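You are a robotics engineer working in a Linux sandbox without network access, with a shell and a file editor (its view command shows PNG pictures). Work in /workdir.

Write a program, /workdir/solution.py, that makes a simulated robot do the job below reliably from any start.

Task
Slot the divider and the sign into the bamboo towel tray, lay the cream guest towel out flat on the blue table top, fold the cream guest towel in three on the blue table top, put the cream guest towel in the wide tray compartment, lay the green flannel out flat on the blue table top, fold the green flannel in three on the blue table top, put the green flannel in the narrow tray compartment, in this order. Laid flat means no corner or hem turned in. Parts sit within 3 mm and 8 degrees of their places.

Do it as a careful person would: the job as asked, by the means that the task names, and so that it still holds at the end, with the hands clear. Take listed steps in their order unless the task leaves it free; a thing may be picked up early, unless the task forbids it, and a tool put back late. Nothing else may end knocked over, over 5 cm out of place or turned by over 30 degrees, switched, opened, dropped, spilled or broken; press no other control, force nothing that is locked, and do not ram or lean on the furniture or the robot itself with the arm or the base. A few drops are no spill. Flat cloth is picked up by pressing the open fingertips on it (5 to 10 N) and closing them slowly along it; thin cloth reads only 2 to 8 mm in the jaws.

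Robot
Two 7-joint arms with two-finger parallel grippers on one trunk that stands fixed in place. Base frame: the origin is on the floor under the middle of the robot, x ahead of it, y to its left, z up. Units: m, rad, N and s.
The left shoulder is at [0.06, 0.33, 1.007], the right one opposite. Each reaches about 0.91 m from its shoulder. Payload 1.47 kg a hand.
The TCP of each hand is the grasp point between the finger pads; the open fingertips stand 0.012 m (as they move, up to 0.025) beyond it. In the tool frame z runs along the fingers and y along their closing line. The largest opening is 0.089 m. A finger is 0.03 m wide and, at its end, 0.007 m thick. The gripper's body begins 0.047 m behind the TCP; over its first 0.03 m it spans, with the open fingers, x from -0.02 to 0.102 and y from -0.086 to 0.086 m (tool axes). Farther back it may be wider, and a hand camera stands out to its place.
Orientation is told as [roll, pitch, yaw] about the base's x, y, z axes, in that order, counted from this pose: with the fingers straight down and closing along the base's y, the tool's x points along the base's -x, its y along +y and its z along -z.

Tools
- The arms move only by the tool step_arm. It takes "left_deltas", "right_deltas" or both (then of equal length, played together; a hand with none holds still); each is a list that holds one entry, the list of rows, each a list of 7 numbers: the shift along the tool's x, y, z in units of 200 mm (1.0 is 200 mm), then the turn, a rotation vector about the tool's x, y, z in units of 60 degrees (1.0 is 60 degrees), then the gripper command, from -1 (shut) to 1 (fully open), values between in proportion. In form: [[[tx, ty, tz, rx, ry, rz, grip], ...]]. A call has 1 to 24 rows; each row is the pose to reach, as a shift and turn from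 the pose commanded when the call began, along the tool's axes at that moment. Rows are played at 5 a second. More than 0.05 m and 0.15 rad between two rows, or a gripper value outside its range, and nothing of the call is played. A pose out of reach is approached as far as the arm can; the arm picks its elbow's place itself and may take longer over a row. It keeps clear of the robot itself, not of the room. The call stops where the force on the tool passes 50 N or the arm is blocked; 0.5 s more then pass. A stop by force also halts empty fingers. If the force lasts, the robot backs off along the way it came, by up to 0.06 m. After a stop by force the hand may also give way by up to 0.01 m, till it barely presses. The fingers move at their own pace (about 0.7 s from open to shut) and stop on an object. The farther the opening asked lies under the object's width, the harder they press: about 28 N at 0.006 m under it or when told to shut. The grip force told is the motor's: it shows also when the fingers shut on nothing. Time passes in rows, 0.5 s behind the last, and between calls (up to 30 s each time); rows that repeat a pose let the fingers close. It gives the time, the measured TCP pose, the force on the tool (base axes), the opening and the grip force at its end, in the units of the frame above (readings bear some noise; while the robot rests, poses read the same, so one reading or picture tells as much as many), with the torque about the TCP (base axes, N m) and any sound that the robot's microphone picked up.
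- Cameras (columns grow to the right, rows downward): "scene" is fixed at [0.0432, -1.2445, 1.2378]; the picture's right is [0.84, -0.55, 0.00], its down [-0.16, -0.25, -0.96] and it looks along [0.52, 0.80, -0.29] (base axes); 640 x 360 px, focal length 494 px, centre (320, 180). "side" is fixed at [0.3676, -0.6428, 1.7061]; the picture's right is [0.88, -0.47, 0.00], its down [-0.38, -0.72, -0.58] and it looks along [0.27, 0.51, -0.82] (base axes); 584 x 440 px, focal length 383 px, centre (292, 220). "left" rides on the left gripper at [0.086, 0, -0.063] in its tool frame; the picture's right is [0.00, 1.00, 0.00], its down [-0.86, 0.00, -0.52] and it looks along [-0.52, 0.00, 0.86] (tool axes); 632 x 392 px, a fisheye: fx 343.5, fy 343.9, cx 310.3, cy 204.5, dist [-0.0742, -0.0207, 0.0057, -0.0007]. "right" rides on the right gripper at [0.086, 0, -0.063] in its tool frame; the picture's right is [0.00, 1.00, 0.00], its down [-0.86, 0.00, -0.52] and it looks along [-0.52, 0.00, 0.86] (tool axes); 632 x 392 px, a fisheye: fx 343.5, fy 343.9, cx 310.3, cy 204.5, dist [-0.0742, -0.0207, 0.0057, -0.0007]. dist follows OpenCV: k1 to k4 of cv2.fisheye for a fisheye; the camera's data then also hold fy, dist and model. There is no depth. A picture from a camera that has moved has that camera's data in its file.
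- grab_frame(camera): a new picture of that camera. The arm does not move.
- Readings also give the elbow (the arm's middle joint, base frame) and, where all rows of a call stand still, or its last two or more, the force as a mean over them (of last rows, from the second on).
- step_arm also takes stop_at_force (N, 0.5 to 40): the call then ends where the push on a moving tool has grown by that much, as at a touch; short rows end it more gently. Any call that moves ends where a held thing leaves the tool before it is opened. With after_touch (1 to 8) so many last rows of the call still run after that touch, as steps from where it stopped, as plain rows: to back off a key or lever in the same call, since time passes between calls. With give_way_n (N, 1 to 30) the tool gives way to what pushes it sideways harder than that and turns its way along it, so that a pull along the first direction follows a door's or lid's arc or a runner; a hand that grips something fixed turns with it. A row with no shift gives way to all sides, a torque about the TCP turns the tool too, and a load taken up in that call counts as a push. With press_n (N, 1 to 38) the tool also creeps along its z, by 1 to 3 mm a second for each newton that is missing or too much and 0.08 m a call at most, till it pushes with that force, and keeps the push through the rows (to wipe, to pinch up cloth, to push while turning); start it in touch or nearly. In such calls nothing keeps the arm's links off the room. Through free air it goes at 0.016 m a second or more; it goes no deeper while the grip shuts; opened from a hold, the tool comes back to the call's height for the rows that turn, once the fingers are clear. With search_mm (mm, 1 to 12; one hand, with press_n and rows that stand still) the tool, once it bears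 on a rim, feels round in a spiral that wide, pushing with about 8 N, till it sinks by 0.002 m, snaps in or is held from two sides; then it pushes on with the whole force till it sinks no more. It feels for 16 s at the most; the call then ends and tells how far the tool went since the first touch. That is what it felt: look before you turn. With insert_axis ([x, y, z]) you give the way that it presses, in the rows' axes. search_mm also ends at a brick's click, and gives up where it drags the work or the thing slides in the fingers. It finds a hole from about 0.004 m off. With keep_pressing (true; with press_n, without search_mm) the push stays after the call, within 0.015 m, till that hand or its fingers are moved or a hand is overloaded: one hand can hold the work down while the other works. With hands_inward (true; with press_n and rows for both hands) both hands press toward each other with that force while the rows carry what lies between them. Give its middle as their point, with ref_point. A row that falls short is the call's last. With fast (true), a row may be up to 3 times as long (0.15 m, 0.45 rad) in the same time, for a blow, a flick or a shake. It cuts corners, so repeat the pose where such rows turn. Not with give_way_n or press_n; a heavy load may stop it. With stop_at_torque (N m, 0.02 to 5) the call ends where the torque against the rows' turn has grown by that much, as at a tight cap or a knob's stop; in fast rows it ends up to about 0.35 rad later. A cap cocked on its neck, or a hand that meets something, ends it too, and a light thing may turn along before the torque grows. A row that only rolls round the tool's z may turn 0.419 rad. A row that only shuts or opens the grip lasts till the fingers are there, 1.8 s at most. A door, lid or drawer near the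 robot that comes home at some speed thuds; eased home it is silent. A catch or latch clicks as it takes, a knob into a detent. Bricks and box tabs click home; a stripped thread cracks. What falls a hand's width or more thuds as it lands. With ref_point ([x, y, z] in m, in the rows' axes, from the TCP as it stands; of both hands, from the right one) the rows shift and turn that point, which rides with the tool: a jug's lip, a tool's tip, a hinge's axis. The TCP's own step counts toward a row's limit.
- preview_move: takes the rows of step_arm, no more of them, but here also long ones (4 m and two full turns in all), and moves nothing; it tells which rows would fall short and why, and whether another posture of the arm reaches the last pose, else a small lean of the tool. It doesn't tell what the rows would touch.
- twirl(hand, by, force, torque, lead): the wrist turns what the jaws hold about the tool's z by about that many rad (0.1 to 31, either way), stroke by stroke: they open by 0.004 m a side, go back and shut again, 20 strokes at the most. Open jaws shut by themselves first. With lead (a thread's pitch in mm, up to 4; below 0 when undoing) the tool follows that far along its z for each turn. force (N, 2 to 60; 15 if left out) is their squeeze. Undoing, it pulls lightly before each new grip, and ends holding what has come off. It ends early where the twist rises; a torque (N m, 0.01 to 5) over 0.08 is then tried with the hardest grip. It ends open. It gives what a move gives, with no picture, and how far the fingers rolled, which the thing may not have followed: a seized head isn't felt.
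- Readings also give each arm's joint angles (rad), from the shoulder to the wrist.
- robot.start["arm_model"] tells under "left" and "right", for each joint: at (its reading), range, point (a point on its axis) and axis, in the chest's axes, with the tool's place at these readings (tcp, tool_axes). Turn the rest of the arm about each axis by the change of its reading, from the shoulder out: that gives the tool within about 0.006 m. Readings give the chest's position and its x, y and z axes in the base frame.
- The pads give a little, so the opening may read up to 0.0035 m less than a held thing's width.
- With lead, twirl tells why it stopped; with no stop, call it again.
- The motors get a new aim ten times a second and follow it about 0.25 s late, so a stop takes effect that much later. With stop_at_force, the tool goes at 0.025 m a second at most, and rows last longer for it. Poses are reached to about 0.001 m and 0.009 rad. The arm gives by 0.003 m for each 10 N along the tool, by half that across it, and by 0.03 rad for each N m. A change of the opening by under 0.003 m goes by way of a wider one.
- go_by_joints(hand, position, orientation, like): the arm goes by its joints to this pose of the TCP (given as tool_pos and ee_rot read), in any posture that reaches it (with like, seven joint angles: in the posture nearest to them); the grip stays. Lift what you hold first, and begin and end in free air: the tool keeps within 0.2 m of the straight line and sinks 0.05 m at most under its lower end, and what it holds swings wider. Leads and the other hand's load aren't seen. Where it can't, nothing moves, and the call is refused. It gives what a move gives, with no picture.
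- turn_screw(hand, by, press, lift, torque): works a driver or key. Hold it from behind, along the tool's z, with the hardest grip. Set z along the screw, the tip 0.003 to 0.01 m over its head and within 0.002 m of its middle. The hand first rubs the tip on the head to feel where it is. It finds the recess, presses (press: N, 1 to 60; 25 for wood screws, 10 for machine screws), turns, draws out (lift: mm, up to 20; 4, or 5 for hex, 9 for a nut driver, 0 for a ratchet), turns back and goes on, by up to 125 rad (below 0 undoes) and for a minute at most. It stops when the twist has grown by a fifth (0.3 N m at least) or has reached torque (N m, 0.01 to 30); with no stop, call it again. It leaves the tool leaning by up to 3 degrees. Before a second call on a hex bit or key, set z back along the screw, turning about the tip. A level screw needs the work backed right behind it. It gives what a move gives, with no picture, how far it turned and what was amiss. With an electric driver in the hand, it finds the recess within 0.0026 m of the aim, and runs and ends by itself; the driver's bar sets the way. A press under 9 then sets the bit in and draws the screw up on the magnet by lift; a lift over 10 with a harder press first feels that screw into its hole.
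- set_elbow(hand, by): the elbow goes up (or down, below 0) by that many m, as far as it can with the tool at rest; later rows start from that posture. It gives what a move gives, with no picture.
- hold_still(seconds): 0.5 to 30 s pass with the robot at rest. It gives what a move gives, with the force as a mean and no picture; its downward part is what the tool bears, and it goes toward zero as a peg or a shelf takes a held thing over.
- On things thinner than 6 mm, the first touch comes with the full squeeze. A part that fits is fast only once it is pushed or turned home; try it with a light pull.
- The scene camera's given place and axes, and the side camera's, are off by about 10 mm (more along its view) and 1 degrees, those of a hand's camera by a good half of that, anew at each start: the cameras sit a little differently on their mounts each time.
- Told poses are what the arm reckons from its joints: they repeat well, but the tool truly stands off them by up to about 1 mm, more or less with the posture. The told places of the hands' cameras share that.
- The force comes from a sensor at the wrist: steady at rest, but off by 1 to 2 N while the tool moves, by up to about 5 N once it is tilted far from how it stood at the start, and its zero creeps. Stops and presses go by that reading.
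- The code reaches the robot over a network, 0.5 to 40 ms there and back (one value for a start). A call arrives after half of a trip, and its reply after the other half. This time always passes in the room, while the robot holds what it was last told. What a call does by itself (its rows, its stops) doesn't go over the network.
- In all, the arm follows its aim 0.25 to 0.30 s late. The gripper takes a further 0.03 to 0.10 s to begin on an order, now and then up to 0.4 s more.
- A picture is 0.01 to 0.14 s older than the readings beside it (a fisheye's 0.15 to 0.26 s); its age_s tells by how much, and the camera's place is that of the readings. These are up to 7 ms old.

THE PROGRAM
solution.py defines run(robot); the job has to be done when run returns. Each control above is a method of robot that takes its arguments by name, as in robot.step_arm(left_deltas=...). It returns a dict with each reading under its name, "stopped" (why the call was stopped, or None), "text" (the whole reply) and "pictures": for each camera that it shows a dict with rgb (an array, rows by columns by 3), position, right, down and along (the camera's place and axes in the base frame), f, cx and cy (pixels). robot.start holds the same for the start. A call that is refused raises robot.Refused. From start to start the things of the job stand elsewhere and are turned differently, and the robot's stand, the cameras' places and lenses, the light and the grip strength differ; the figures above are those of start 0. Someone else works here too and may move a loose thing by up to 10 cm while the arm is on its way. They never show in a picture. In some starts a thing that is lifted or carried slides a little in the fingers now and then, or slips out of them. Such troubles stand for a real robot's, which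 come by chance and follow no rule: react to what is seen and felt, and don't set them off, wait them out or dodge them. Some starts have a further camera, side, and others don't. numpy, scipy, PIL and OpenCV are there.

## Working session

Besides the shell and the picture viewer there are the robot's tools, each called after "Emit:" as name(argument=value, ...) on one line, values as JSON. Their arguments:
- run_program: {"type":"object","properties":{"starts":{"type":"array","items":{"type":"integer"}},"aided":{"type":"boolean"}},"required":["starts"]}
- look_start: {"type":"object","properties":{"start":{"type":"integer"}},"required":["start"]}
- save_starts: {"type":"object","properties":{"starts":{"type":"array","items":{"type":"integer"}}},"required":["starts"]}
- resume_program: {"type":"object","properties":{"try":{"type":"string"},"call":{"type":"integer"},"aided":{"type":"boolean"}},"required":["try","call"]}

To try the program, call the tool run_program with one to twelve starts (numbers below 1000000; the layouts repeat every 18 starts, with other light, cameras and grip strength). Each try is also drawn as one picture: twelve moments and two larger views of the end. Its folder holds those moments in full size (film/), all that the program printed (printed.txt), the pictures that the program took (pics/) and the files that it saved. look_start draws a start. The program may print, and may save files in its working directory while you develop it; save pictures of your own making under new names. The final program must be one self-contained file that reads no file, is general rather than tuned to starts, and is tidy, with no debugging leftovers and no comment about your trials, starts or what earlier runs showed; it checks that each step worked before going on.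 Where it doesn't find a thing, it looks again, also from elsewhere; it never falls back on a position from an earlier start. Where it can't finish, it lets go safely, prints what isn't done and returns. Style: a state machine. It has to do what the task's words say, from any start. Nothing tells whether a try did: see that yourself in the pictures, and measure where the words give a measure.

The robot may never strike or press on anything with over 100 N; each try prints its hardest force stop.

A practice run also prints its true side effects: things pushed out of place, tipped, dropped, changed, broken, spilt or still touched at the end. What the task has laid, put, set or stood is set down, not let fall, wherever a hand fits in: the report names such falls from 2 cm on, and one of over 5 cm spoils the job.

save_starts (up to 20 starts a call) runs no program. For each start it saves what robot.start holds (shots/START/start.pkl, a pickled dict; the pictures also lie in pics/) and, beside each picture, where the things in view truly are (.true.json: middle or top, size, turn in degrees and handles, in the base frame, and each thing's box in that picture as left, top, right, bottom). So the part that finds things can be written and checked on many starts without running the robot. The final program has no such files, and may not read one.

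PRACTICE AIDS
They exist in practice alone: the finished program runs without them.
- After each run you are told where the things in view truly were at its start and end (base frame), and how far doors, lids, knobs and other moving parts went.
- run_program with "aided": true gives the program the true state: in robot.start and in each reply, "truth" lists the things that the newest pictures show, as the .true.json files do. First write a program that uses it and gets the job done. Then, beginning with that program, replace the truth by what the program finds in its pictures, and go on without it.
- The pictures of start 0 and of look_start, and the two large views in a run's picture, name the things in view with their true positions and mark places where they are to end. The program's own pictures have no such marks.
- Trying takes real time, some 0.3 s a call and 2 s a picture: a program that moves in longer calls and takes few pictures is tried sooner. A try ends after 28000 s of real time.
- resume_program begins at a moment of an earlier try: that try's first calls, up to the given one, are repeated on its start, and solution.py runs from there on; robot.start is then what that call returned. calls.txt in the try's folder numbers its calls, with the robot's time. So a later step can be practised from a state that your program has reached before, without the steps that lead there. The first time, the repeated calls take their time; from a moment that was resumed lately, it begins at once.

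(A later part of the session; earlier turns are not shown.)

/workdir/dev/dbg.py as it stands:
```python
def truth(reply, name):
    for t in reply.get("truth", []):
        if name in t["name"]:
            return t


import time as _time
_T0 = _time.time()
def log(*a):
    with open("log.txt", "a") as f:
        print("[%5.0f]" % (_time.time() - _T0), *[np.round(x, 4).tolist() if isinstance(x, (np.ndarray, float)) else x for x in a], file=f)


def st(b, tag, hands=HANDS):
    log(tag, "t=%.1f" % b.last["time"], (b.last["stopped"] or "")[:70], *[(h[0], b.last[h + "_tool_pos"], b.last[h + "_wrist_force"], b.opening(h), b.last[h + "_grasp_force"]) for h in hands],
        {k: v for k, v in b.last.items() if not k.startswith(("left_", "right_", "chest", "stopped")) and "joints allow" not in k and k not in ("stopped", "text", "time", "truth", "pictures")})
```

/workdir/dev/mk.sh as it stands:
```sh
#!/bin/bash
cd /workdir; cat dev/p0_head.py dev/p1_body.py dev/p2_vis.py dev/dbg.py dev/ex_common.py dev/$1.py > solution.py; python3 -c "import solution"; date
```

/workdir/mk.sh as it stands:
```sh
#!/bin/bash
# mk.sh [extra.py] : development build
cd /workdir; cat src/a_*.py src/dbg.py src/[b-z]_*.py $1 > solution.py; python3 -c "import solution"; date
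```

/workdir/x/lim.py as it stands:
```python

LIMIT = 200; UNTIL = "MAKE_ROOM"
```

```bash
cd /workdir; cat src/f_parts.py
```

```text
# ---------------------------------------------------------------- the divider and the sign

class Fitter:
    """Finds a part, stands it up if it has fallen, and slots it into the tray."""

    def __init__(self, scene, part, pictures):
        self.scene, self.body, self.part = scene, scene.body, part
        self.spot = scene.table.spot_part(part, pictures, {})
        self.place = None       # where it rests, or where it is to go back to
        self.hold = {}          # by hand: the hand's pose in the part's frame

    def locate(self):
        """Finds the part. Tells whether it sits in its seat."""
        scene, part = self.scene, self.part
        for variant in (0, 1, 0, 1):
            if self.spot is None:
                self.spot = scene.table.spot_part(part, scene.look_all_over(variant), scene.others(part))
            if self.spot is None:
                self.spot = moved(scene.tray, part.seat)[:2]
            pictures = scene.look_around(self.spot, height=0.36 + 0.06 * variant)
            log("truth", truth(self.part.name))  #DBG
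            if scene.over_tray(self.spot, 0.03):
                scene.find_tray(pictures)
                if self.is_seated(pictures):
                    return True
            self.spot = scene.table.spot_part(part, pictures, scene.others(part))
            self.place = None if self.spot is None else fit_part(part, pictures, self.spot, scene.others(part))
            if self.place is not None:
                return False
        raise Setback(f"the {part.name} is not in sight")

    def is_seated(self, pictures):
        seat = self.scene.tray @ frame(self.part.seat)
        rays = part_rays(self.part, pictures, seat, 0.03, self.scene.others(self.part))
        _, agreement = fit_outline(self.part.boxes, seat, rays, vec(0.001, 0.001, 0.001, 0.005, 0.005, 0.005), (0.003, 0.001))
        log("seat", len(rays), agreement)  #DBG
        return agreement > 0.5

    def is_upright(self):
        return self.place[2, 2] > 0.95

    def seating_hand(self):
        return min(HANDS, key=lambda hand: norm(self.scene.tray[:3, 3] - SHOULDER[hand]))

    def grasp(self, hand, grip):
        """The hand's pose for a grip of the part as it rests: from above, with the wrist in the middle of its range."""
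        poses = [hand_pose(hand, self.place @ turn @ grip.matrix, grip.opening) for turn in self.part.turns]
        return wrist_free(hand, min(poses, key=lambda pose: 5 * pose.pointing[2] + abs(pose.yaw - mid_yaw(hand, pose.p))))

    def picking_hand(self):
        seating = self.seating_hand()
        strain = {hand: extra_lean(hand, self.grasp(hand, self.part.grips[0])) for hand in HANDS}
        return seating if strain[seating] < self.part.length - 0.04 else min(HANDS, key=strain.get)

    def pick(self, hand, grip):
        """Takes the part after a last look from close by, since it may have been moved."""
        body, part = self.body, self.part
        grasp = self.grasp(hand, grip)
        hover = leaning(hand, leaning(hand, grasp).back(0.07 + 0.4 * (part.length - 0.08)))
        body.hurry({hand: hover, OTHER[hand]: aside(OTHER[hand], grasp.p[1])}, hold=1)
        rays = part_rays(part, [self.scene.look(hand)], self.place, 0.03, self.scene.others(part))
        seen, agreement = fit_outline(part.boxes, self.place, rays, vec(0.003, 0.003, 0.001, 0, 0, 0.03), (0.003, 0.001))
        log("hover", hand, len(rays), agreement, (seen - self.place)[:3, 3], heading((inv(self.place) @ seen)[:2, 0]), grasp.yaw, leaning(hand, grasp).lean)  #DBG
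        shift = norm((seen - self.place)[:3, 3])
        if agreement < 0.55 or shift > 0.012:
            raise Setback(f"the {part.name} is no longer where it was")
        if shift > 0.005:
            self.place = seen
        square = self.grasp(hand, grip)
        square = square.but(z=max(square.p[2], TABLE_Z + 0.027), yaw=nearest(square.yaw, grasp.yaw))
        grasp = leaning(hand, square)
        if body.go(hand, grasp.back(0.03)) or body.go(hand, grasp, step=0.005, stop_at_force=6):
            raise Setback(f"the fingers met something on their way to the {part.name}")
        pointing = grasp.pointing @ square.matrix[:3, :3]
        jaws = square.matrix @ frame(spin=(0, math.atan2(pointing[0], pointing[2]), 0))
        self.place = min((self.place @ turn for turn in part.turns), key=lambda place: norm(place @ grip.matrix - jaws))
        self.close(hand, inv(self.place) @ jaws)

    def close(self, hand, hold):
        self.body.grip([hand], 0)
        st(self.body, "closed", [hand])  #DBG
        widths = np.ptp(self.part.boxes[..., abs(hold[:3, 1]).argmax()], axis=1)
        if abs(widths - self.body.opening(hand)).min() > 0.005:
            self.release(hand)
            raise Setback(f"the {self.part.name} is not properly in the jaws")
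        self.hold[hand] = hold

    def release(self, hand):
        self.hold.pop(hand, None)
        self.body.grip([hand], min(MAX_OPENING, self.body.opening(hand) + 0.022))
        self.body.go(hand, leaning(hand, self.body.aim[hand].back(0.08)))

    def holding_at(self, hand, place):
        return hand_pose(hand, place @ self.hold[hand], 0)

    def carry(self, hand, place):
        """Lifts the part, turns it where it is clear of the leaflet, and brings it over the place."""
        start, end = self.body.aim[hand], self.holding_at(hand, place)
        z = max(start.p[2], TABLE_Z + 0.135)
        x = min(start.p[0], self.scene.leaflet_front(start.p[1]) - self.part.length / 2 - 0.03)
        turning = start.but(z=z, shift=(x - start.p[0], 0, 0))
        way = [start.but(z=z), turning, turning.but(yaw=end.yaw, lean=end.lean), end.but(z=z), end]
        self.spot = None
        self.body.go(hand, *(leaning(hand, pose) for pose in way), hold=1)
        self.spot = place[:2, 3]

    def set_down(self, hand):
        self.carry(hand, frame((0, 0, 0.02)) @ self.place)
        self.body.go(hand, *(self.holding_at(hand, frame((0, 0, z)) @ self.place) for z in (0.018, -0.008)), step=0.002, stop_at_force=4)
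        self.release(hand)

    def put_back(self):
        for hand in list(self.hold):
            try:
                if self.body.holds(hand):
                    self.set_down(hand)
            finally:
                self.hold.pop(hand, None)

    def free_place(self, hand):
        """A bare place where this hand can stand the part for the hand that seats it."""
        scene, cells = self.scene, self.scene.table.cells
        bare = shown(scene.look_all_over(), "table", at_height(cells, TABLE_Z))[0] > 0.2
        own = moved(inv(self.place), at_height(cells, moved(self.place, self.part.middle)[2])) - self.part.middle
        bare |= (abs(own) < np.ptp(self.part.corners, axis=0) / 2 + 0.025).all(-1) & ~scene.over_tray(cells, 0)
        room = ndimage.minimum_filter1d(ndimage.distance_transform_edt(np.pad(bare, 1))[1:-1, 1:-1] * Table.CELL,
                                        int(np.ptp(self.part.corners[:, 0]) / Table.CELL), axis=0)
        reach = np.maximum(*(norm(cells - SHOULDER[h][:2], axis=-1) for h in (hand, self.seating_hand())))
        score = 8 * np.minimum(room, 0.07 + self.part.corners[:, 1].max()) - np.maximum(reach, 0.64) - 0.1 * norm(cells - (0.55, 0), axis=-1)
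        return on_table(*cells.reshape(-1, 2)[score.argmax()], 0)

    def bring(self):
        """Stands the part where the hand that seats it can take it well."""
        hand = self.picking_hand()
        place = self.free_place(hand)
        self.pick(hand, self.part.grips[0])
        self.place = place
        self.set_down(hand)

    def stand_up(self):
        """Takes the fallen part by the grip that comes most nearly from above, and stands it on the table."""
        def strain(choice):
            pose = self.grasp(*choice)
            return norm(pose.lean) + 2 * extra_lean(choice[0], pose) + 0.1 * norm(pose.p - SHOULDER[choice[0]])

        hand, grip = min(((hand, Pose(grip.p * (1, side, 1), side * grip.yaw, grip.lean * (1, side), grip.opening))
                          for hand, side in SIDE.items() for grip in self.part.grips), key=strain)
        lies_flat = norm(grip.lean) > 1
        place = self.free_place(OTHER[hand] if lies_flat else hand)
        self.pick(hand, grip)
        if lies_flat:
            hand = self.hand_over(hand, place)
        self.place = place
        self.set_down(hand)

    def hand_over(self, giver, place):
        """Offers the part to the other hand, which can stand it at the place. Gives that hand."""
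        body, grip, taker, side = self.body, self.part.offer, OTHER[giver], SIDE[giver]
        pointing = self.hold[giver][:3, 2]
        y, z = side * unit(grip.pointing - pointing), -unit(grip.pointing + pointing)
        offered = frame((self.scene.table.low[0] / 2 + 0.38, 0, TABLE_Z + 0.14))
        offered[:3, :3] = np.cross(y, z), y, z
        self.spot = None
        lifted = body.aim[giver].but(z=TABLE_Z + 0.2)
        body.go(giver, leaning(giver, lifted))
        drawn_in = wrist_free(giver, Pose((offered[0, 3], side * 0.1, lifted.p[2]), lifted.yaw, opening=0))
        offer, take = self.holding_at(giver, offered), hand_pose(taker, offered @ grip.matrix, grip.opening)
        body.move({giver: drawn_in, taker: aside(taker, 0)}, {giver: offer, taker: aside(taker, 0)},
                  {giver: offer, taker: take.back(0.16)}, {giver: offer, taker: take.back(0.05)}, hold=1)
        st(body, "offered"); log(body.last["left_joint angles"], body.last["right_joint angles"]); snap(body)  #DBG
        if body.go(taker, take, step=0.005, stop_at_force=6):
            raise Setback(f"the fingers met the {self.part.name} too early")
        self.close(taker, grip.matrix)
        snap(body)  #DBG
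        self.place = place
        self.release(giver)
        body.go(giver, body.aim[giver].back(0.06), aside(giver, place[1, 3]))
        return taker

    def slot_in(self):
        hand = self.seating_hand()
        self.pick(hand, self.part.grips[0])
        for _ in range(2):
            self.carry(hand, self.scene.tray @ self.over_seat(*self.part.hover))
            tray = self.line_up(hand)
            if (self.enter_slots if self.part is DIVIDER else self.enter_socket)(hand, tray):
                return self.release(hand)
        raise Setback(f"the {self.part.name} did not go into its seat")

    def over_seat(self, x, y, z):
        return frame(vec(*self.part.seat[:2], TRAY_RIM) + (x, y, z))

    def line_up(self, hand):
        """Looks at the held part and its seat together. Gives the tray's place as that picture shows it."""
        body, part, tray = self.body, self.part, self.scene.tray
        for _ in range(3):
            picture, tool = self.scene.look(hand), body.measured(hand, 0).matrix
            fits = (fit_tray([picture], tray, doubt) for doubt in (0.012, 0.04, 0.13))
            before, tray = tray, next((fit for fit in fits if fit is not None), None)
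            guess = tool @ inv(self.hold[hand])
            rays = part_rays(part, [picture], guess, 0.015, self.scene.others(part))
            held, agreement = fit_outline(part.boxes, guess, rays, vec(0.004, 0.003, 0.005, 0.003, 0.03, 0.003), (0.004, 0.001, 0.0002))
            if tray is None or agreement < 0.5 or not body.holds(hand):
                raise Setback(f"the {part.name} and its seat are not both in sight")
            self.hold[hand] = inv(held) @ tool
            self.scene.tray = on_table(*tray[:2, 3], heading(tray[:2, 0]))
            log("line", (inv(guess) @ held)[:3, 3], cv2.Rodrigues((inv(guess) @ held)[:3, :3])[0].ravel(), agreement, "seen", moved(held, part.middle), "tray z", tray[2, 3], truth(part.name))  #DBG
            if norm((tray - before)[:2, 3]) < 0.015:
                break
            body.go(hand, leaning(hand, self.holding_at(hand, tray @ self.over_seat(*part.hover))), step=0.02, hold=1)
        return tray

    def push_home(self, hand, at_mouth):
        """Pushes the part straight down from the mouth of its seat. Tells whether it went in."""
        depth = TRAY_RIM - TRAY_FLOOR
        self.body.go(hand, at_mouth.but(shift=(0, 0, -depth - 0.006)), step=0.003, stop_at_force=7)
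        st(self.body, "home %.4f" % (self.body.aim[hand].p[2] - at_mouth.p[2] + depth), [hand])  #DBG
        return at_mouth.p[2] - self.body.aim[hand].p[2] > 0.6 * depth

    def enter_slots(self, hand, tray):
        """Weaves the divider's near end into its slot, draws it against the wall and weaves the far end in after it."""
        body, part = self.body, self.part
        share = np.linspace(0, 1, 25)[1:]
        weaving = list(zip(share, 0.004 * np.sin(10 * PI * share)))

        def pose(x, y, z, pitch=-0.08, yaw=0.0):
            return self.holding_at(hand, tray @ self.over_seat(x, y, z) @ frame(spin=(0, pitch, yaw), about=(-part.length / 2, 0, 0)))

        body.go(hand, pose(0.004, 0, 0.008), step=0.02, spin=0.1)
        if body.play({hand: [pose(0.004, w, 0.006 - 0.018 * s) for s, w in weaving]}, stop_at_force=5):
            return False
        body.go(hand, pose(-0.003, 0, -0.012), step=0.002)
        body.play({hand: [pose(-0.003 - 0.002 * s, 0, -0.012, 0.08 * (s - 1), 1.2 * w / part.length) for s, w in weaving]})
        return self.push_home(hand, pose(-0.005, 0, 0, 0))

    def enter_socket(self, hand, tray):
        """Tries the sign's foot lightly at points round the socket's middle, until it sinks in."""
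        body = self.body

        def pose(xy, z):
            return self.holding_at(hand, tray @ self.over_seat(*xy, z))

        clear = 0.008
        for k in range(24):
            xy = 0.0006 * math.sqrt(k) * along(2.4 * k)
            body.go(hand, body.aim[hand].but(z=pose(xy, clear).p[2]), pose(xy, clear), step=0.01)
            body.go(hand, pose(xy, clear - 0.02), step=0.0012, stop_at_force=3.5)
            reached = body.aim[hand].p[2] - pose(xy, 0).p[2]
            st(body, "peck %d %.4f %s" % (k, reached, _r((body.measured(hand, 0).matrix @ inv(self.hold[hand]) - tray @ self.over_seat(0, 0, 0))[:2, 3])), [hand])  #DBG
            if reached < clear - 0.017:
                return self.push_home(hand, pose(xy, 0))
            clear = reached + 0.004
        return False
```

```bash
cd /workdir; cat src/g_cloth.py src/h_job.py
```

```text
# ---------------------------------------------------------------- the cloths

class Folder:
    """Finds a cloth, lays it out, folds it and puts it into its compartment."""
    PINCH_Z = TABLE_Z + 0.029      # the TCP's height when the fingers press on one layer
    HEM_BITE = 0.038

    def __init__(self, scene, cloth, pictures):
        self.scene, self.body, self.cloth = scene, scene.body, cloth
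        self.shape = find_cloth(cloth, scene.table, pictures)
        self.spot = self.shape and self.shape.centre
        self.diagonal = math.hypot(cloth.length, cloth.width)
        self.luck = np.random.default_rng(0)

    def locate(self):
        scene = self.scene
        for variant in (0, 1, 0, 1):
            close = self.spot is not None
            pictures = scene.look_around(self.spot, height=0.42) if close else scene.look_all_over(variant)
            self.shape = find_cloth(self.cloth, scene.table, pictures)
            was, self.spot = self.spot, self.shape and self.shape.centre
            if self.shape and close and norm(self.spot - was) < 0.15:
                show(self)  #DBG
                return pictures
        raise Setback(f"the {self.cloth.name} is not in sight")

    def room(self):
        """The stretch of the table, along y, between the tray and the end where a cloth may wait."""
        tray_side = moved(self.scene.tray, [(x, TRAY[0, 1, 1], 0) for x in TRAY[0, :, 0]])[:, 1].max()
        return tray_side + 0.035, self.scene.table.high[1] - 0.26

    def centred(self, width):
        """The y, as near to the robot's middle as there is room, for something so wide."""
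        low, high = self.room()
        return max(low + width / 2, min(0, high - width / 2))

    def pinch_pose(self, hand, xy, yaw, opening):
        """The pose for a pinch, leant only so that both fingertips still touch, or None."""
        upright = Pose((*xy, self.PINCH_Z), yaw, opening=opening)
        away = unit(xy - SHOULDER[hand][:2])
        pad = along(yaw) * np.sign(along(yaw) @ away)
        for lean in np.arange(0, 0.56, 0.05):
            pose = upright.but(lean=min(lean, 0.1) * away + max(0, lean - 0.1) * pad)
            if overreach(hand, pose) <= 0 and not self.scene.near_leaflet(pose):
                return pose if xy[0] > self.scene.table.low[0] + 0.012 else None
        return None

    def approach(self, grips, z):
        above = {hand: leaning(hand, grip.but(z=TABLE_Z + 0.16)) for hand, grip in grips.items()}
        waiting = {OTHER[hand]: aside(OTHER[hand], grip.p[1]) for hand, grip in grips.items()}
        self.body.hurry({**waiting, **above}, {**waiting, **{hand: grip.but(z=z) for hand, grip in grips.items()}})

    def pinch(self, grips, inward, force=7, height=0.025):
        """Presses the fingertips on the cloth and closes them. inward, by hand: the side whose finger stays still."""
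        body = self.body
        self.approach(grips, self.PINCH_Z + height)
        closing = np.r_[np.zeros(int(height / 0.0032) + 3), np.linspace(0, 1, 7)[1:], 1]
        body.play({hand: [body.aim[hand].but(opening=grip.opening * (1 - s), shift=(*(inward[hand] * s * grip.opening / 2), 0))
                          for s in closing] for hand, grip in grips.items()}, press_n=force)
        st(body, "pinch", grips)  #DBG
        if not all(body.holds(hand) for hand in grips):
            raise Setback(f"a pinch missed the {self.cloth.name}")

    def release(self, hands, opening, away):
        body = self.body
        body.grip(hands, opening)
        body.move({hand: leaning(hand, body.aim[hand].but(shift=(*away, 0.035))) for hand in hands},
                  {hand: leaning(hand, body.aim[hand].but(shift=(*away, 0.1))) for hand in hands})

    def tip_grip(self, hand, tip, toward):
        """The pinch of a tip along the side that runs toward a point: its pose, that side, and the way into the cloth."""
        hem, other = sorted(tip.sides, key=lambda side: -side @ (toward - tip.point))
        inward = left_of(hem) * np.sign(left_of(hem) @ other)
        slant = np.clip((hem @ other) / (inward @ other), -0.5, 1.2)
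        xy = tip.point + 0.019 * inward + 0.02 * (1 + slant) * hem
        yaw = nearest(heading(hem), mid_yaw(hand, xy) + SIDE[hand] * 1.15)
        pose = None if self.scene.over_tray(xy, 0.03) else self.pinch_pose(hand, xy, yaw, self.HEM_BITE)
        return pose and (pose, hem, inward)

    def middle_grip(self):
        """A wide pinch well inside the cloth, clear of the tray's walls and the divider: the hand and its pose."""
        outline = self.shape.outline[::5].astype(np.float32)
        points = grid(outline.min(0), outline.max(0), 0.01).reshape(-1, 2)
        depth = np.array([cv2.pointPolygonTest(outline, tuple(p), True) for p in points])
        x, y, _ = moved(inv(self.scene.tray), at_height(points, TABLE_Z)).T
        to_wall = abs(np.maximum(abs(x), abs(y)) - TRAY_HALF_INSIDE)
        to_wood = np.where(self.scene.over_tray(points, 0), np.minimum(to_wall, abs(y - DIVIDER.seat[1])), to_wall)
        score = np.minimum(depth, to_wood - 0.025) + self.luck.normal(0, 0.003, len(points))
        for xy in points[np.argsort(-score)][:(depth > 0.01).sum()]:
            hand = min(HANDS, key=lambda h: norm(xy - SHOULDER[h][:2]))
            pose = self.pinch_pose(hand, xy, mid_yaw(hand, xy), 0.06)
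            if pose:
                return hand, pose
        raise Setback(f"the {self.cloth.name} is out of reach")

    def move_aside(self):
        """Slides the heap to the table's end, to make room."""
        body, table = self.body, self.scene.table
        hand, grip = self.middle_grip()
        self.pinch({hand: grip}, {hand: vec(0, 0)}, height=0.06)
        start = body.aim[hand]
        self.spot = vec(table.low[0] + 0.17, table.high[1] - 0.125)
        end = start.but(shift=(*(self.spot - self.shape.centre), 0))
        body.go(hand, *(leaning(hand, p.but(shift=(0, 0, z))) for p, z in ((start, 0.04), (end, 0.04), (end, 0.01))))
        self.release([hand], 0.07, (0, 0))

    def drag_out(self):
        """Lifts the cloth by one point until it hangs free, and draws it out along the table."""
        body, shape = self.body, self.shape
        choices = [(tip.merit * self.luck.lognormal(0, 0.3) * (1 if hand == "left" else 0.5), hand, grip)
                   for tip in shape.tips for hand in HANDS if (grip := self.tip_grip(hand, tip, shape.centre))]
        if choices:
            _, hand, (grip, _, inward) = max(choices, key=lambda choice: choice[0])
            show(self, {hand: grip})  #DBG
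            self.pinch({hand: grip}, {hand: inward}, height=0.04)
        else:
            hand, grip = self.middle_grip()
            self.pinch({hand: grip}, {hand: vec(0, 0)}, height=0.06)
        start, hang = body.aim[hand], self.diagonal - 0.025
        x, last = self.scene.table.low[0] + 0.21, self.centred(hang) - hang / 2 + 0.04
        first = min(last + hang + 0.1, self.room()[1], SHOULDER[hand][1] + 0.62)
        way = [start.but(z=TABLE_Z + 0.2), start.but(z=TABLE_Z + hang + 0.06, shift=(x - start.p[0], 0, 0))]
        way += [Pose((x, first + s * (last - first), self.PINCH_Z + 0.01 + hang * (1 - drop)), start.yaw, opening=0)
                for s, drop in ((0, 0), (0.35, 0.17), (0.65, 0.5), (1, 1))]
        self.spot = vec(x, last + hang / 2)
        waiting = aside(OTHER[hand], last if hand == "left" else first)
        body.move(*({hand: leaning(hand, wrist_free(hand, pose)), OTHER[hand]: waiting} for pose in way))
        st(body, "dragged", [hand])  #DBG
        self.release([hand], 0.035, (0, -0.01))

    def best_pair(self):
        """The two tips that most likely are the ends of a long hem: a score and, by hand, their tip_grip."""
        best = (0, None)
        for a, b in itertools.permutations(self.shape.tips, 2):
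            distance = norm(a.point - b.point)
            if distance < 0.17 or (a.point - b.point)[1] < -0.15 * distance:
                continue
            grips = {"left": self.tip_grip("left", a, b.point), "right": self.tip_grip("right", b, a.point)}
            if not all(grips.values()):
                continue
            hands = [moved(grip[0].matrix, [(0, 0, -0.06), CAMERA_PLACE, (0, 0, -WRIST_BACK)]) for grip in grips.values()]
            if (norm(hands[0][:, None] - hands[1], axis=-1) < (0.14, 0.11, 0.16)).any():
                continue
            straight = self.shape.straight_between(a, b)
            if distance > self.cloth.length + 0.025:
                promise = 0.1 if straight else 0.7
            elif straight and distance > self.cloth.length - 0.06:
                promise = 3
            else:
                promise = min(1, distance / self.cloth.width)
            strain = sum(norm(grip[0].lean) for grip in grips.values())
            score = a.merit * b.merit * promise * math.exp(-2 * strain) * self.luck.lognormal(0, 0.2)
            best = max(best, (score, grips), key=lambda choice: choice[0])
        log("pair", best[0])  #DBG
        return best

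    def spread(self, grips):
        """Lifts the cloth by two tips, draws it taut between them, and lays it down toward the robot."""
        body, cloth = self.body, self.cloth
        show(self, {h: g[0] for h, g in grips.items()})  #DBG
        self.pinch({hand: grip[0] for hand, grip in grips.items()}, {hand: grip[2] for hand, grip in grips.items()})
        start = dict(body.aim)
        line, centre = (start["left"].p - start["right"].p)[:2], (start["left"].p + start["right"].p) / 2
        slew = PI / 2 - nearest(heading(line), PI / 2, 2 * PI)
        twist = {hand: slew + wrap(heading(-SIDE[hand] * line) - heading(grips[hand][1])) for hand in HANDS}

        def hands(middle, span, turned=1.0):
            half = span / 2 * along(heading(line) + turned * slew)
            return {hand: leaning(hand, Pose(middle + SIDE[hand] * vec(*half, 0), start[hand].yaw + turned * twist[hand], opening=0))
                    for hand in HANDS}

        span, near = norm(line), self.scene.table.low[0]
        top = vec(near + 0.24, self.centred(cloth.length + 0.02), self.PINCH_Z + min(cloth.length, self.diagonal - 0.5 * span) + 0.03)
        self.spot = vec(near + 0.2, top[1])
        lifted = at_height(centre[:2], TABLE_Z + 0.12)
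        body.move(*(hands(lifted + s * (top - lifted), span - 0.01, s) for s in np.linspace(0, 1, 2 + int(abs(slew) / 0.3))), hold=4)
        span = self.draw_taut(lambda width: hands(top, width), span - 0.01)
        y = self.centred(span + 0.05)
        far = self.scene.leaflet_front([y - span / 2, y + span / 2]) - 0.045
        hang = cloth.width if span > 0.75 * cloth.length else cloth.length - 0.03
        first, last = vec(far, y, self.PINCH_Z + hang - 0.01), vec(near + 0.075, y, self.PINCH_Z + 0.009)
        body.move(hands(first + (0, 0, 0.01), span), hands(first, span), step=0.03, hold=3)
        share = np.linspace(0, 1, 13)[1:]
        drop = np.interp(share, (0, 0.35, 0.6, 0.85, 1), (0, 0.17, 0.44, 0.78, 1))
        body.move(*(hands(first + (last - first) * (s, 0, d), span) for s, d in zip(share, drop)))
        st(body, "laid")  #DBG
        self.release(HANDS, 0.03, (-0.02, 0))

    def draw_taut(self, hands, span):
        """Parts the hands in small steps until the cloth pulls. Gives the span at which it is just straight."""
        def pull():
            return -sum(SIDE[hand] * self.body.last[hand + "_mean force"][1] for hand in HANDS) / 2

        slack = pull()
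        F = []; span0 = span  #DBG
        while span < self.diagonal - 0.05:
            span += 0.018
            self.body.move(hands(span), hold=2)
            F.append(round(pull() - slack, 2))  #DBG
            if not all(self.body.holds(hand) for hand in HANDS):
                raise Setback(f"the {self.cloth.name} slipped from a hand")
            if pull() - slack > 0.6:
                break
        log("taut", span0, span, F)  #DBG
        return span - min(0.014, 0.004 + 0.004 * (pull() - slack))

    def folds_shown(self):
        """How many folds the cloth shows if it lies as a neat rectangle, else None."""
        cloth, shape = self.cloth, self.shape
        if shape.cover > 0.8:
            return 0 if shape.is_rectangle(cloth.width, cloth.length, 0.018, 0.012) and shape.cover > 0.95 else None
        folds = 1 if shape.cover > 0.52 else 2
        return folds if shape.is_rectangle(cloth.width, cloth.length * (3 - folds) / 3, 0.03, 0.022) else None

    def fold(self, side, folds_before):
        """Lays a third of the cloth over, by the two corners on its left (side 1) or right (-1)."""
        body, cloth = self.body, self.cloth
        own = "left" if side > 0 else "right"
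        near, far = self.shape.quadrangle()[:, (side + 1) // 2]
        hem = unit(far - near)
        inward = -side * left_of(hem)
        grips = {hand: self.pinch_pose(hand, corner + 0.02 * inward, nearest(heading(hem), SIDE[hand] * PI), 0.036)
                 for hand, corner in ((own, far - 0.022 * hem), (OTHER[own], near + 0.022 * hem))}
        if not all(grips.values()):
            return self.slide(-side)
        show(self, grips)  #DBG
        self.pinch(grips, dict.fromkeys(HANDS, inward), height=0.008)
        travel = cloth.length * 2 / 3 - 0.085 + 0.01 * folds_before
        rise = 0.014 + 0.007 * folds_before
        body.play({hand: [pose.but(shift=(*(inward * travel * (1 - math.cos(a)) / 2), 0.39 * travel * math.sin(a) + rise * a / PI))
                          for a in np.linspace(0, PI, 15)[1:]] for hand, pose in body.aim.items()})
        st(body, "over")  #DBG
        self.release(HANDS, 0.03, 0.02 * inward)

    def slide(self, side):
        """Draws the cloth to its left (side 1) or right (-1) under the fingertips, so that both hands reach its other end."""
        body, corners = self.body, self.shape.quadrangle()
        edge = corners[:, (side + 1) // 2].mean(0)
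        distance = min(0.2, side * (self.room()[(side + 1) // 2] - edge[1]))
        hand = "left" if side > 0 else "right"
        grip = self.pinch_pose(hand, edge - (0, side * 0.03), SIDE[hand] * 1.5 * PI, 0.07)
        if grip is None or distance < 0.02:
            raise Setback(f"the {self.cloth.name} lies out of reach")
        self.approach({hand: grip}, self.PINCH_Z + 0.015)
        way = np.r_[np.zeros(7), np.linspace(0, side * distance, 14)]
        body.play({hand: [body.aim[hand].but(shift=(0, y, 0)) for y in way]}, press_n=5)
        self.spot = self.spot + (0, side * distance)
        body.go(hand, body.aim[hand].but(shift=(0, 0, 0.1)))

    def stow(self):
        """Lifts the folded cloth by its near end, stands its far end in the compartment and lays it down."""
        body, scene, cloth = self.body, self.scene, self.cloth
        hand = min(HANDS, key=lambda h: norm(scene.tray[:3, 3] - SHOULDER[h]))
        near, far = self.shape.quadrangle().mean(1)
        ahead = unit(far - near)
        grip = self.pinch_pose(hand, near + 0.03 * ahead, nearest(heading(ahead) + PI / 2, SIDE[hand] * 1.5 * PI), 0.06)
        if grip is None:
            return self.slide(SIDE[hand])
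        show(self, {hand: grip})  #DBG
        self.pinch({hand: grip}, {hand: ahead}, force=9, height=0.025)
        start, radius = body.aim[hand], cloth.width - 0.055

        def arc(low, direction):
            return [leaning(hand, low.but(shift=radius * vec(*(direction * (1 - math.cos(a))), math.sin(a))))
                    for a in np.linspace(0, 0.46 * PI, 13)]

        place = scene.tray @ frame((0.06 - cloth.width / 2, np.mean(cloth.bay), 0))
        end = Pose((*place[:2, 3], self.PINCH_Z + TRAY_FLOOR + 0.01), nearest(heading(place[:2, 1]), start.yaw), opening=0)
        up, down = arc(start, ahead), arc(end, place[:2, 0])[::-1]
        self.spot = None
        body.go(hand, *up[1:], up[-1].but(shift=(0, 0, 0.08)))
        body.go(hand, down[0].but(shift=(-0.03, 0, 0.07)), step=0.025, hold=4)
        peek(self, hand, "above")  #DBG
        body.go(hand, down[0].but(shift=(-0.02, 0, 0.015)), down[0], step=0.02)
        peek(self, hand, "standing")  #DBG
        body.go(hand, *down[1:])
        st(body, "laid in", [hand]); peek(self, hand, "laid")  #DBG
        self.spot = moved(scene.tray, (0, np.mean(cloth.bay), 0))[:2]
        body.go(hand, *(body.aim[hand].but(opening=0.06 * s, shift=-0.025 * s * place[:3, 0]) for s in (0.25, 0.5, 0.75, 1)))
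        body.go(hand, body.aim[hand].but(shift=(0, 0, 0.1)))

    def is_stowed(self, pictures):
        cloth, tray = self.cloth, self.scene.tray
        inside = grid((-TRAY_HALF_INSIDE, cloth.bay[0]), (TRAY_HALF_INSIDE, cloth.bay[1]), 0.004)
        covered = (shown(pictures, cloth.colour, moved(tray, at_height(inside, 0.02)))[0] > 0.4).sum() * 0.004 ** 2
        around = grid((-0.3, -0.3), (0.3, 0.3), 0.004)
        beyond = (abs(around - (0, np.mean(cloth.bay))) > (TRAY_HALF_INSIDE + 0.005, np.ptp(cloth.bay) / 2 + 0.005)).any(-1)
        spilt = opened(shown(pictures, cloth.colour, moved(tray, at_height(around, TRAY_RIM)))[0] > 0.7, 1)[beyond].sum() * 0.004 ** 2
        log("stowed", covered / (cloth.length * cloth.width / 3), spilt)  #DBG
        return covered > 0.8 * cloth.length * cloth.width / 3 and spilt < 0.0004


# ---------------------------------------------------------------- the job

class State(enum.Enum):
    SURVEY = enum.auto()
    INSPECT_PART = enum.auto()
    STAND_UP = enum.auto()
    BRING = enum.auto()
    SLOT_IN = enum.auto()
    MAKE_ROOM = enum.auto()
    INSPECT_CLOTH = enum.auto()
    DRAG_OUT = enum.auto()
    SPREAD = enum.auto()
    FOLD = enum.auto()
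    STOW = enum.auto()
    RECOVER = enum.auto()
    DONE = enum.auto()


class Job:
    """Each state is a method that gives the next. Every action is followed by an inspection of what it did."""
    TRIES = {State.SURVEY: 3, State.INSPECT_PART: 14, State.MAKE_ROOM: 6, State.INSPECT_CLOTH: 45, State.RECOVER: 25}

    def __init__(self, robot):
        self.robot, self.body = robot, Body(robot)
        self.scene = Scene(self.body)
        self.todo = [DIVIDER, SIGN, TOWEL, FLANNEL]
        self.handlers = {}
        self.tries = Counter()
        self.folds = None       # None until the cloth has been seen lying flat
        self.fold_side = self.pair = self.last_action = None

    @property
    def handler(self):
        return self.handlers[self.todo[0]]

    def run(self):
        state = State.SURVEY
        state = getattr(self, "first", state)  #DBG
        while state is not State.DONE:
            self.tries[state, self.todo[0]] += 1
            if self.tries[state, self.todo[0]] > self.TRIES.get(state, math.inf):
                break
            log("STATE", state.name, self.todo[0].name, "t=%.1f" % self.body.last["time"]); keep(self)  #DBG
            if self.body.last["time"] > LIMIT or state.name == UNTIL: break  #DBG
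            try:
                state = getattr(self, state.name.lower())()
            except (Setback, self.robot.Refused) as trouble:
                log("SETBACK", str(trouble))  #DBG
                print(f"{state.name}: {trouble}")
                state = State.RECOVER
        self.finish()

    def inspection(self):
        if not self.handlers:
            return State.SURVEY
        if not self.todo:
            return State.DONE
        return State.INSPECT_PART if isinstance(self.todo[0], Part) else State.INSPECT_CLOTH

    def survey(self):
        self.body.take_posture()
        pictures = self.scene.survey()
        self.handlers = {thing: (Fitter if isinstance(thing, Part) else Folder)(self.scene, thing, pictures) for thing in self.todo}
        return self.inspection()

    def inspect_part(self):
        fitter = self.handler
        if fitter.locate():
            self.scene.fitted.append(self.todo.pop(0))
            return State.MAKE_ROOM if self.todo[0] is TOWEL else self.inspection()
        if not fitter.is_upright():
            return State.STAND_UP
        return State.SLOT_IN if fitter.picking_hand() == fitter.seating_hand() else State.BRING

    def stand_up(self):
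        self.handler.stand_up()
        return State.INSPECT_PART

    def bring(self):
        self.handler.bring()
        return State.INSPECT_PART

    def slot_in(self):
        self.handler.slot_in()
        return State.INSPECT_PART

    def make_room(self):
        waiting = self.handlers[FLANNEL]
        waiting.locate()
        if waiting.shape.outline[:, 1].min() < waiting.room()[1] - 0.03:
            waiting.move_aside()
        return State.INSPECT_CLOTH

    def inspect_cloth(self):
        folder = self.handler
        pictures = folder.locate()
        if self.folds == 2 and self.scene.over_tray(folder.spot, 0):
            self.scene.find_tray(pictures)
            if folder.is_stowed(pictures) or ONCE:
                self.todo.pop(0)
                self.folds = self.last_action = None
                return self.inspection()
        folds = folder.folds_shown()
        if folds == 0:
            self.fold_side = -1 if folder.spot[1] >= 0 else 1
        self.folds = folds if folds == 0 or (self.folds is not None and folds in (self.folds, self.folds + 1)) else None
        if self.folds is not None:
            return State.STOW if self.folds == 2 else State.FOLD
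        score, self.pair = folder.best_pair()
        heap = folder.shape.cover < 0.4 and self.last_action is not State.DRAG_OUT
        return State.DRAG_OUT if self.pair is None or (heap and score < 0.15) else State.SPREAD

    def drag_out(self):
        self.last_action = State.DRAG_OUT
        self.handler.drag_out()
        return State.INSPECT_CLOTH

    def spread(self):
        self.last_action = State.SPREAD
        self.handler.spread(self.pair)
        return State.INSPECT_CLOTH

    def fold(self):
        self.handler.fold(self.fold_side * (-1) ** self.folds, self.folds)
        return State.INSPECT_CLOTH

    def stow(self):
        self.handler.stow()
        return State.INSPECT_CLOTH

    def recover(self):
        if self.inspection() is State.INSPECT_PART:
            self.handler.put_back()
        self.body.let_go()
        return self.inspection()

    def finish(self):
        try:
            self.body.let_go()
        except (Setback, self.robot.Refused) as trouble:
            print("While letting go:", trouble)
        if self.todo:
            print("Not done:", ", ".join(f"the {thing.name} is not in its place in the tray" for thing in self.todo))


def run(robot):
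    Job(robot).run()
```

```bash
cd /workdir; ./mk.sh x/lim.py
```

```text
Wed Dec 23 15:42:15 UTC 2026
```

Emit:
run_program(starts=[0,2,3,4,8,9], aided=true)

```text
start 0: the program ran to its end; ended at 124 s after 86 calls; force stops 0; side effects: none; picture: runs/012_start0/film.png
truly, at the start (base frame, m): dark divider middle [0.717, -0.055, 0.762], turned 65.0 degrees; towel sign middle [0.7, 0.081, 0.78], turned -89.0 degrees; cream guest towel middle [0.789, 0.413, 0.764], its own corners [[0.762, 0.489, 0.743], [0.729, 0.391, 0.743], [0.803, 0.268, 0.743], [0.764, 0.491, 0.793]], 22% lying open; blue table top top [0.77, -0.05, 0.74], turned -90.0 degrees; wide tray compartment top [0.665, -0.358, 0.746], turned -90.0 degrees; green flannel middle [0.569, 0.388, 0.763], its own corners [[0.605, 0.372, 0.743], [0.556, 0.286, 0.749], [0.491, 0.319, 0.748], [0.657, 0.437, 0.755]], 30% lying open; narrow tray compartment top [0.665, -0.519, 0.746], turned -90.0 degrees
truly, at the end (base frame, m): dark divider middle [0.661, -0.452, 0.768], turned 90.0 degrees; towel sign middle [0.843, -0.371, 0.786], turned -90.0 degrees; cream guest towel middle [0.789, 0.413, 0.764], its own corners [[0.762, 0.489, 0.743], [0.729, 0.391, 0.743], [0.803, 0.268, 0.743], [0.764, 0.491, 0.793]], 22% lying open; blue table top top [0.77, -0.05, 0.74], turned -90.0 degrees; wide tray compartment top [0.662, -0.358, 0.746], turned -90.0 degrees; green flannel middle [0.569, 0.388, 0.763], its own corners [[0.605, 0.372, 0.743], [0.556, 0.286, 0.749], [0.491, 0.319, 0.748], [0.657, 0.437, 0.755]], 30% lying open; narrow tray compartment top [0.661, -0.519, 0.746], turned -90.0 degrees; bamboo towel tray middle [0.676, -0.426, 0.76], turned -90.0 degrees
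Not done: the cream guest towel is not in its place in the tray, the green flannel is not in its place in the tray

start 2: the program ran to its end; ended at 194 s after 138 calls; force stops 0; side effects: none; picture: runs/012_start2/film.png
truly, at the start (base frame, m): dark divider middle [0.622, -0.264, 0.762], turned -95.0 degrees; towel sign middle [0.704, -0.109, 0.78], turned -114.0 degrees; cream guest towel middle [0.738, 0.156, 0.765], its own corners [[0.75, 0.234, 0.744], [0.672, 0.166, 0.743], [0.679, 0.034, 0.743], [0.744, 0.229, 0.791]], 22% lying open; blue table top top [0.72, -0.3, 0.74], turned -90.0 degrees; wide tray compartment top [0.615, -0.608, 0.746], turned -90.0 degrees; green flannel middle [0.527, 0.107, 0.761], its own corners [[0.569, 0.084, 0.743], [0.513, 0.008, 0.748], [0.443, 0.038, 0.747], [0.613, 0.141, 0.748]], 30% lying open; narrow tray compartment top [0.615, -0.769, 0.746], turned -90.0 degrees
truly, at the end (base frame, m): dark divider middle [0.612, -0.7, 0.768], turned 90.0 degrees; towel sign middle [0.793, -0.619, 0.786], turned -90.0 degrees; cream guest towel middle [0.738, 0.156, 0.765], its own corners [[0.75, 0.234, 0.744], [0.672, 0.166, 0.743], [0.679, 0.034, 0.743], [0.744, 0.229, 0.791]], 22% lying open; blue table top top [0.72, -0.3, 0.74], turned -90.0 degrees; wide tray compartment top [0.612, -0.606, 0.746], turned -90.0 degrees; green flannel middle [0.527, 0.107, 0.761], its own corners [[0.569, 0.084, 0.743], [0.513, 0.008, 0.748], [0.443, 0.038, 0.747], [0.613, 0.141, 0.748]], 30% lying open; narrow tray compartment top [0.612, -0.767, 0.746], turned -90.0 degrees; bamboo towel tray middle [0.626, -0.674, 0.76], turned -90.0 degrees; towel tray leaflet middle [0.959, -0.3, 0.873], turned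 -90.0 degrees
SLOT_IN: stopped in row 7 (right hand): the held thing left the tool; the commanded pose is now the measured one
Not done: the cream guest towel is not in its place in the tray, the green flannel is not in its place in the tray

start 3: the program ran to its end; ended at 133 s after 99 calls; force stops 0; side effects: none; picture: runs/012_start3/film.png
truly, at the start (base frame, m): dark divider middle [0.661, 0.114, 0.762], turned -123.0 degrees; towel sign middle [0.711, 0.328, 0.78], turned -129.0 degrees; cream guest towel middle [0.676, 0.612, 0.765], its own corners [[0.664, 0.687, 0.743], [0.606, 0.601, 0.743], [0.663, 0.467, 0.743], [0.655, 0.691, 0.793]], 23% lying open; blue table top top [0.67, 0.15, 0.74], turned -90.0 degrees; wide tray compartment top [0.565, -0.158, 0.746], turned -90.0 degrees; green flannel middle [0.455, 0.505, 0.762], its own corners [[0.492, 0.482, 0.744], [0.429, 0.413, 0.745], [0.365, 0.444, 0.746], [0.548, 0.532, 0.755]], 30% lying open; narrow tray compartment top [0.565, -0.319, 0.746], turned -90.0 degrees; bamboo towel tray middle [0.579, -0.225, 0.76], turned -90.0 degrees
truly, at the end (base frame, m): dark divider middle [0.562, -0.25, 0.768], turned -90.0 degrees; towel sign middle [0.742, -0.167, 0.786], turned -90.0 degrees; cream guest towel middle [0.676, 0.612, 0.765], its own corners [[0.664, 0.687, 0.743], [0.606, 0.601, 0.743], [0.663, 0.467, 0.743], [0.655, 0.691, 0.793]], 23% lying open; blue table top top [0.67, 0.15, 0.74], turned -90.0 degrees; wide tray compartment top [0.562, -0.156, 0.746], turned -90.0 degrees; green flannel middle [0.455, 0.505, 0.762], its own corners [[0.492, 0.482, 0.744], [0.429, 0.413, 0.745], [0.365, 0.444, 0.746], [0.548, 0.532, 0.755]], 30% lying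 open; narrow tray compartment top [0.562, -0.317, 0.746], turned -90.0 degrees; towel tray leaflet middle [0.914, 0.095, 0.873], turned -90.0 degrees; bamboo towel tray middle [0.576, -0.223, 0.76], turned -90.0 degrees
Not done: the cream guest towel is not in its place in the tray, the green flannel is not in its place in the tray

start 4: the program ran to its end; ended at 130 s after 95 calls; force stops 0; side effects: none; picture: runs/012_start4/film.png
truly, at the start (base frame, m): dark divider middle [0.664, 0.041, 0.762], turned -34.0 degrees; towel sign middle [0.774, 0.266, 0.78], turned -98.0 degrees; cream guest towel middle [0.758, 0.444, 0.764], its own corners [[0.755, 0.529, 0.743], [0.694, 0.444, 0.743], [0.72, 0.303, 0.743], [0.751, 0.519, 0.801]], 23% lying open; blue table top top [0.72, 0.0, 0.74], turned -90.0 degrees; wide tray compartment top [0.615, -0.308, 0.746], turned -90.0 degrees; green flannel middle [0.528, 0.38, 0.762], its own corners [[0.571, 0.373, 0.744], [0.543, 0.286, 0.744], [0.474, 0.288, 0.747], [0.6, 0.448, 0.751]], 28% lying open; narrow tray compartment top [0.615, -0.469, 0.746], turned -90.0 degrees
truly, at the end (base frame, m): dark divider middle [0.612, -0.401, 0.768], turned -90.0 degrees; towel sign middle [0.793, -0.32, 0.786], turned -90.0 degrees; cream guest towel middle [0.758, 0.444, 0.764], its own corners [[0.755, 0.529, 0.743], [0.694, 0.444, 0.743], [0.72, 0.303, 0.743], [0.751, 0.519, 0.801]], 23% lying open; blue table top top [0.72, 0.0, 0.74], turned -90.0 degrees; wide tray compartment top [0.612, -0.308, 0.746], turned -90.0 degrees; green flannel middle [0.528, 0.38, 0.762], its own corners [[0.571, 0.373, 0.744], [0.543, 0.286, 0.744], [0.474, 0.288, 0.747], [0.6, 0.448, 0.751]],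 28% lying open; narrow tray compartment top [0.612, -0.469, 0.746], turned -90.0 degrees; bamboo towel tray middle [0.626, -0.375, 0.76], turned -90.0 degrees; towel tray leaflet middle [0.948, 0.093, 0.873], turned -88.0 degrees
Not done: the cream guest towel is not in its place in the tray, the green flannel is not in its place in the tray

start 8: the program ran to its end; ended at 110 s after 74 calls; force stops 0; side effects: none; picture: runs/012_start8/film.png
truly, at the start (base frame, m): dark divider middle [0.734, -0.227, 0.762], turned 144.0 degrees; towel sign middle [0.8, 0.011, 0.78], turned -72.0 degrees; cream guest towel middle [0.755, 0.245, 0.763], its own corners [[0.761, 0.328, 0.743], [0.688, 0.252, 0.743], [0.706, 0.107, 0.743], [0.764, 0.324, 0.788]], 23% lying open; blue table top top [0.72, -0.2, 0.74], turned -90.0 degrees; wide tray compartment top [0.615, -0.508, 0.746], turned -90.0 degrees; green flannel middle [0.526, 0.2, 0.762], its own corners [[0.565, 0.203, 0.743], [0.561, 0.104, 0.75], [0.495, 0.1, 0.748], [0.568, 0.295, 0.751]], 32% lying open; narrow tray compartment top [0.615, -0.669, 0.746], turned -90.0 degrees; bamboo towel tray middle [0.629, -0.575, 0.76], turned -90.0 degrees
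truly, at the end (base frame, m): dark divider middle [0.61, -0.601, 0.768], turned 90.0 degrees; towel sign middle [0.792, -0.521, 0.786], turned -90.0 degrees; cream guest towel middle [0.755, 0.245, 0.763], its own corners [[0.761, 0.328, 0.743], [0.688, 0.252, 0.743], [0.706, 0.107, 0.743], [0.764, 0.324, 0.788]], 23% lying open; blue table top top [0.72, -0.2, 0.74], turned -90.0 degrees; wide tray compartment top [0.611, -0.508, 0.746], turned -90.0 degrees; green flannel middle [0.526, 0.2, 0.762], its own corners [[0.565, 0.203, 0.743], [0.561, 0.104, 0.75], [0.495, 0.1, 0.748], [0.568, 0.295, 0.751]], 32% lying open; narrow tray compartment top [0.61, -0.669, 0.746], turned -90.0 degrees; bamboo towel tray middle [0.625, -0.575, 0.76], turned -90.0 degrees
Not done: the cream guest towel is not in its place in the tray, the green flannel is not in its place in the tray

start 9: the program ran to its end; ended at 196 s after 150 calls; force stops 0; side effects: none; picture: runs/012_start9/film.png
truly, at the start (base frame, m): dark divider middle [0.6, -0.108, 0.762], turned -104.0 degrees; towel sign middle [0.647, 0.072, 0.78], turned -100.0 degrees; cream guest towel middle [0.77, 0.352, 0.763], its own corners [[0.769, 0.432, 0.743], [0.7, 0.353, 0.743], [0.719, 0.216, 0.743], [0.77, 0.436, 0.786]], 23% lying open; blue table top top [0.72, -0.1, 0.74], turned -90.0 degrees; wide tray compartment top [0.615, -0.408, 0.746], turned -90.0 degrees; green flannel middle [0.53, 0.282, 0.763], its own corners [[0.569, 0.263, 0.747], [0.509, 0.189, 0.745], [0.453, 0.213, 0.746], [0.622, 0.321, 0.754]], 29% lying open; narrow tray compartment top [0.615, -0.569, 0.746], turned -90.0 degrees; bamboo towel tray middle [0.629, -0.475, 0.76], turned -90.0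 degrees
truly, at the end (base frame, m): dark divider middle [0.61, -0.5, 0.768], turned 90.0 degrees; towel sign middle [0.792, -0.418, 0.786], turned -90.0 degrees; cream guest towel middle [0.77, 0.352, 0.763], its own corners [[0.769, 0.432, 0.743], [0.7, 0.353, 0.743], [0.719, 0.216, 0.743], [0.77, 0.436, 0.786]], 23% lying open; blue table top top [0.72, -0.1, 0.74], turned -90.0 degrees; wide tray compartment top [0.611, -0.407, 0.746], turned -90.0 degrees; green flannel middle [0.53, 0.282, 0.763], its own corners [[0.569, 0.263, 0.747], [0.509, 0.189, 0.745], [0.453, 0.213, 0.746], [0.622, 0.321, 0.754]], 29% lying open; narrow tray compartment top [0.611, -0.568, 0.746], turned -90.0 degrees; bamboo towel tray middle [0.625, -0.474, 0.76], turned -90.0 degrees; towel tray leaflet middle [0.959, -0.1, 0.873], turned -90.0 degrees
SLOT_IN: stopped in row 9 (right hand): the held thing left the tool; the commanded pose is now the measured one
STAND_UP: the fingers met something on their way to the divider
Not done: the cream guest towel is not in its place in the tray, the green flannel is not in its place in the tray
```

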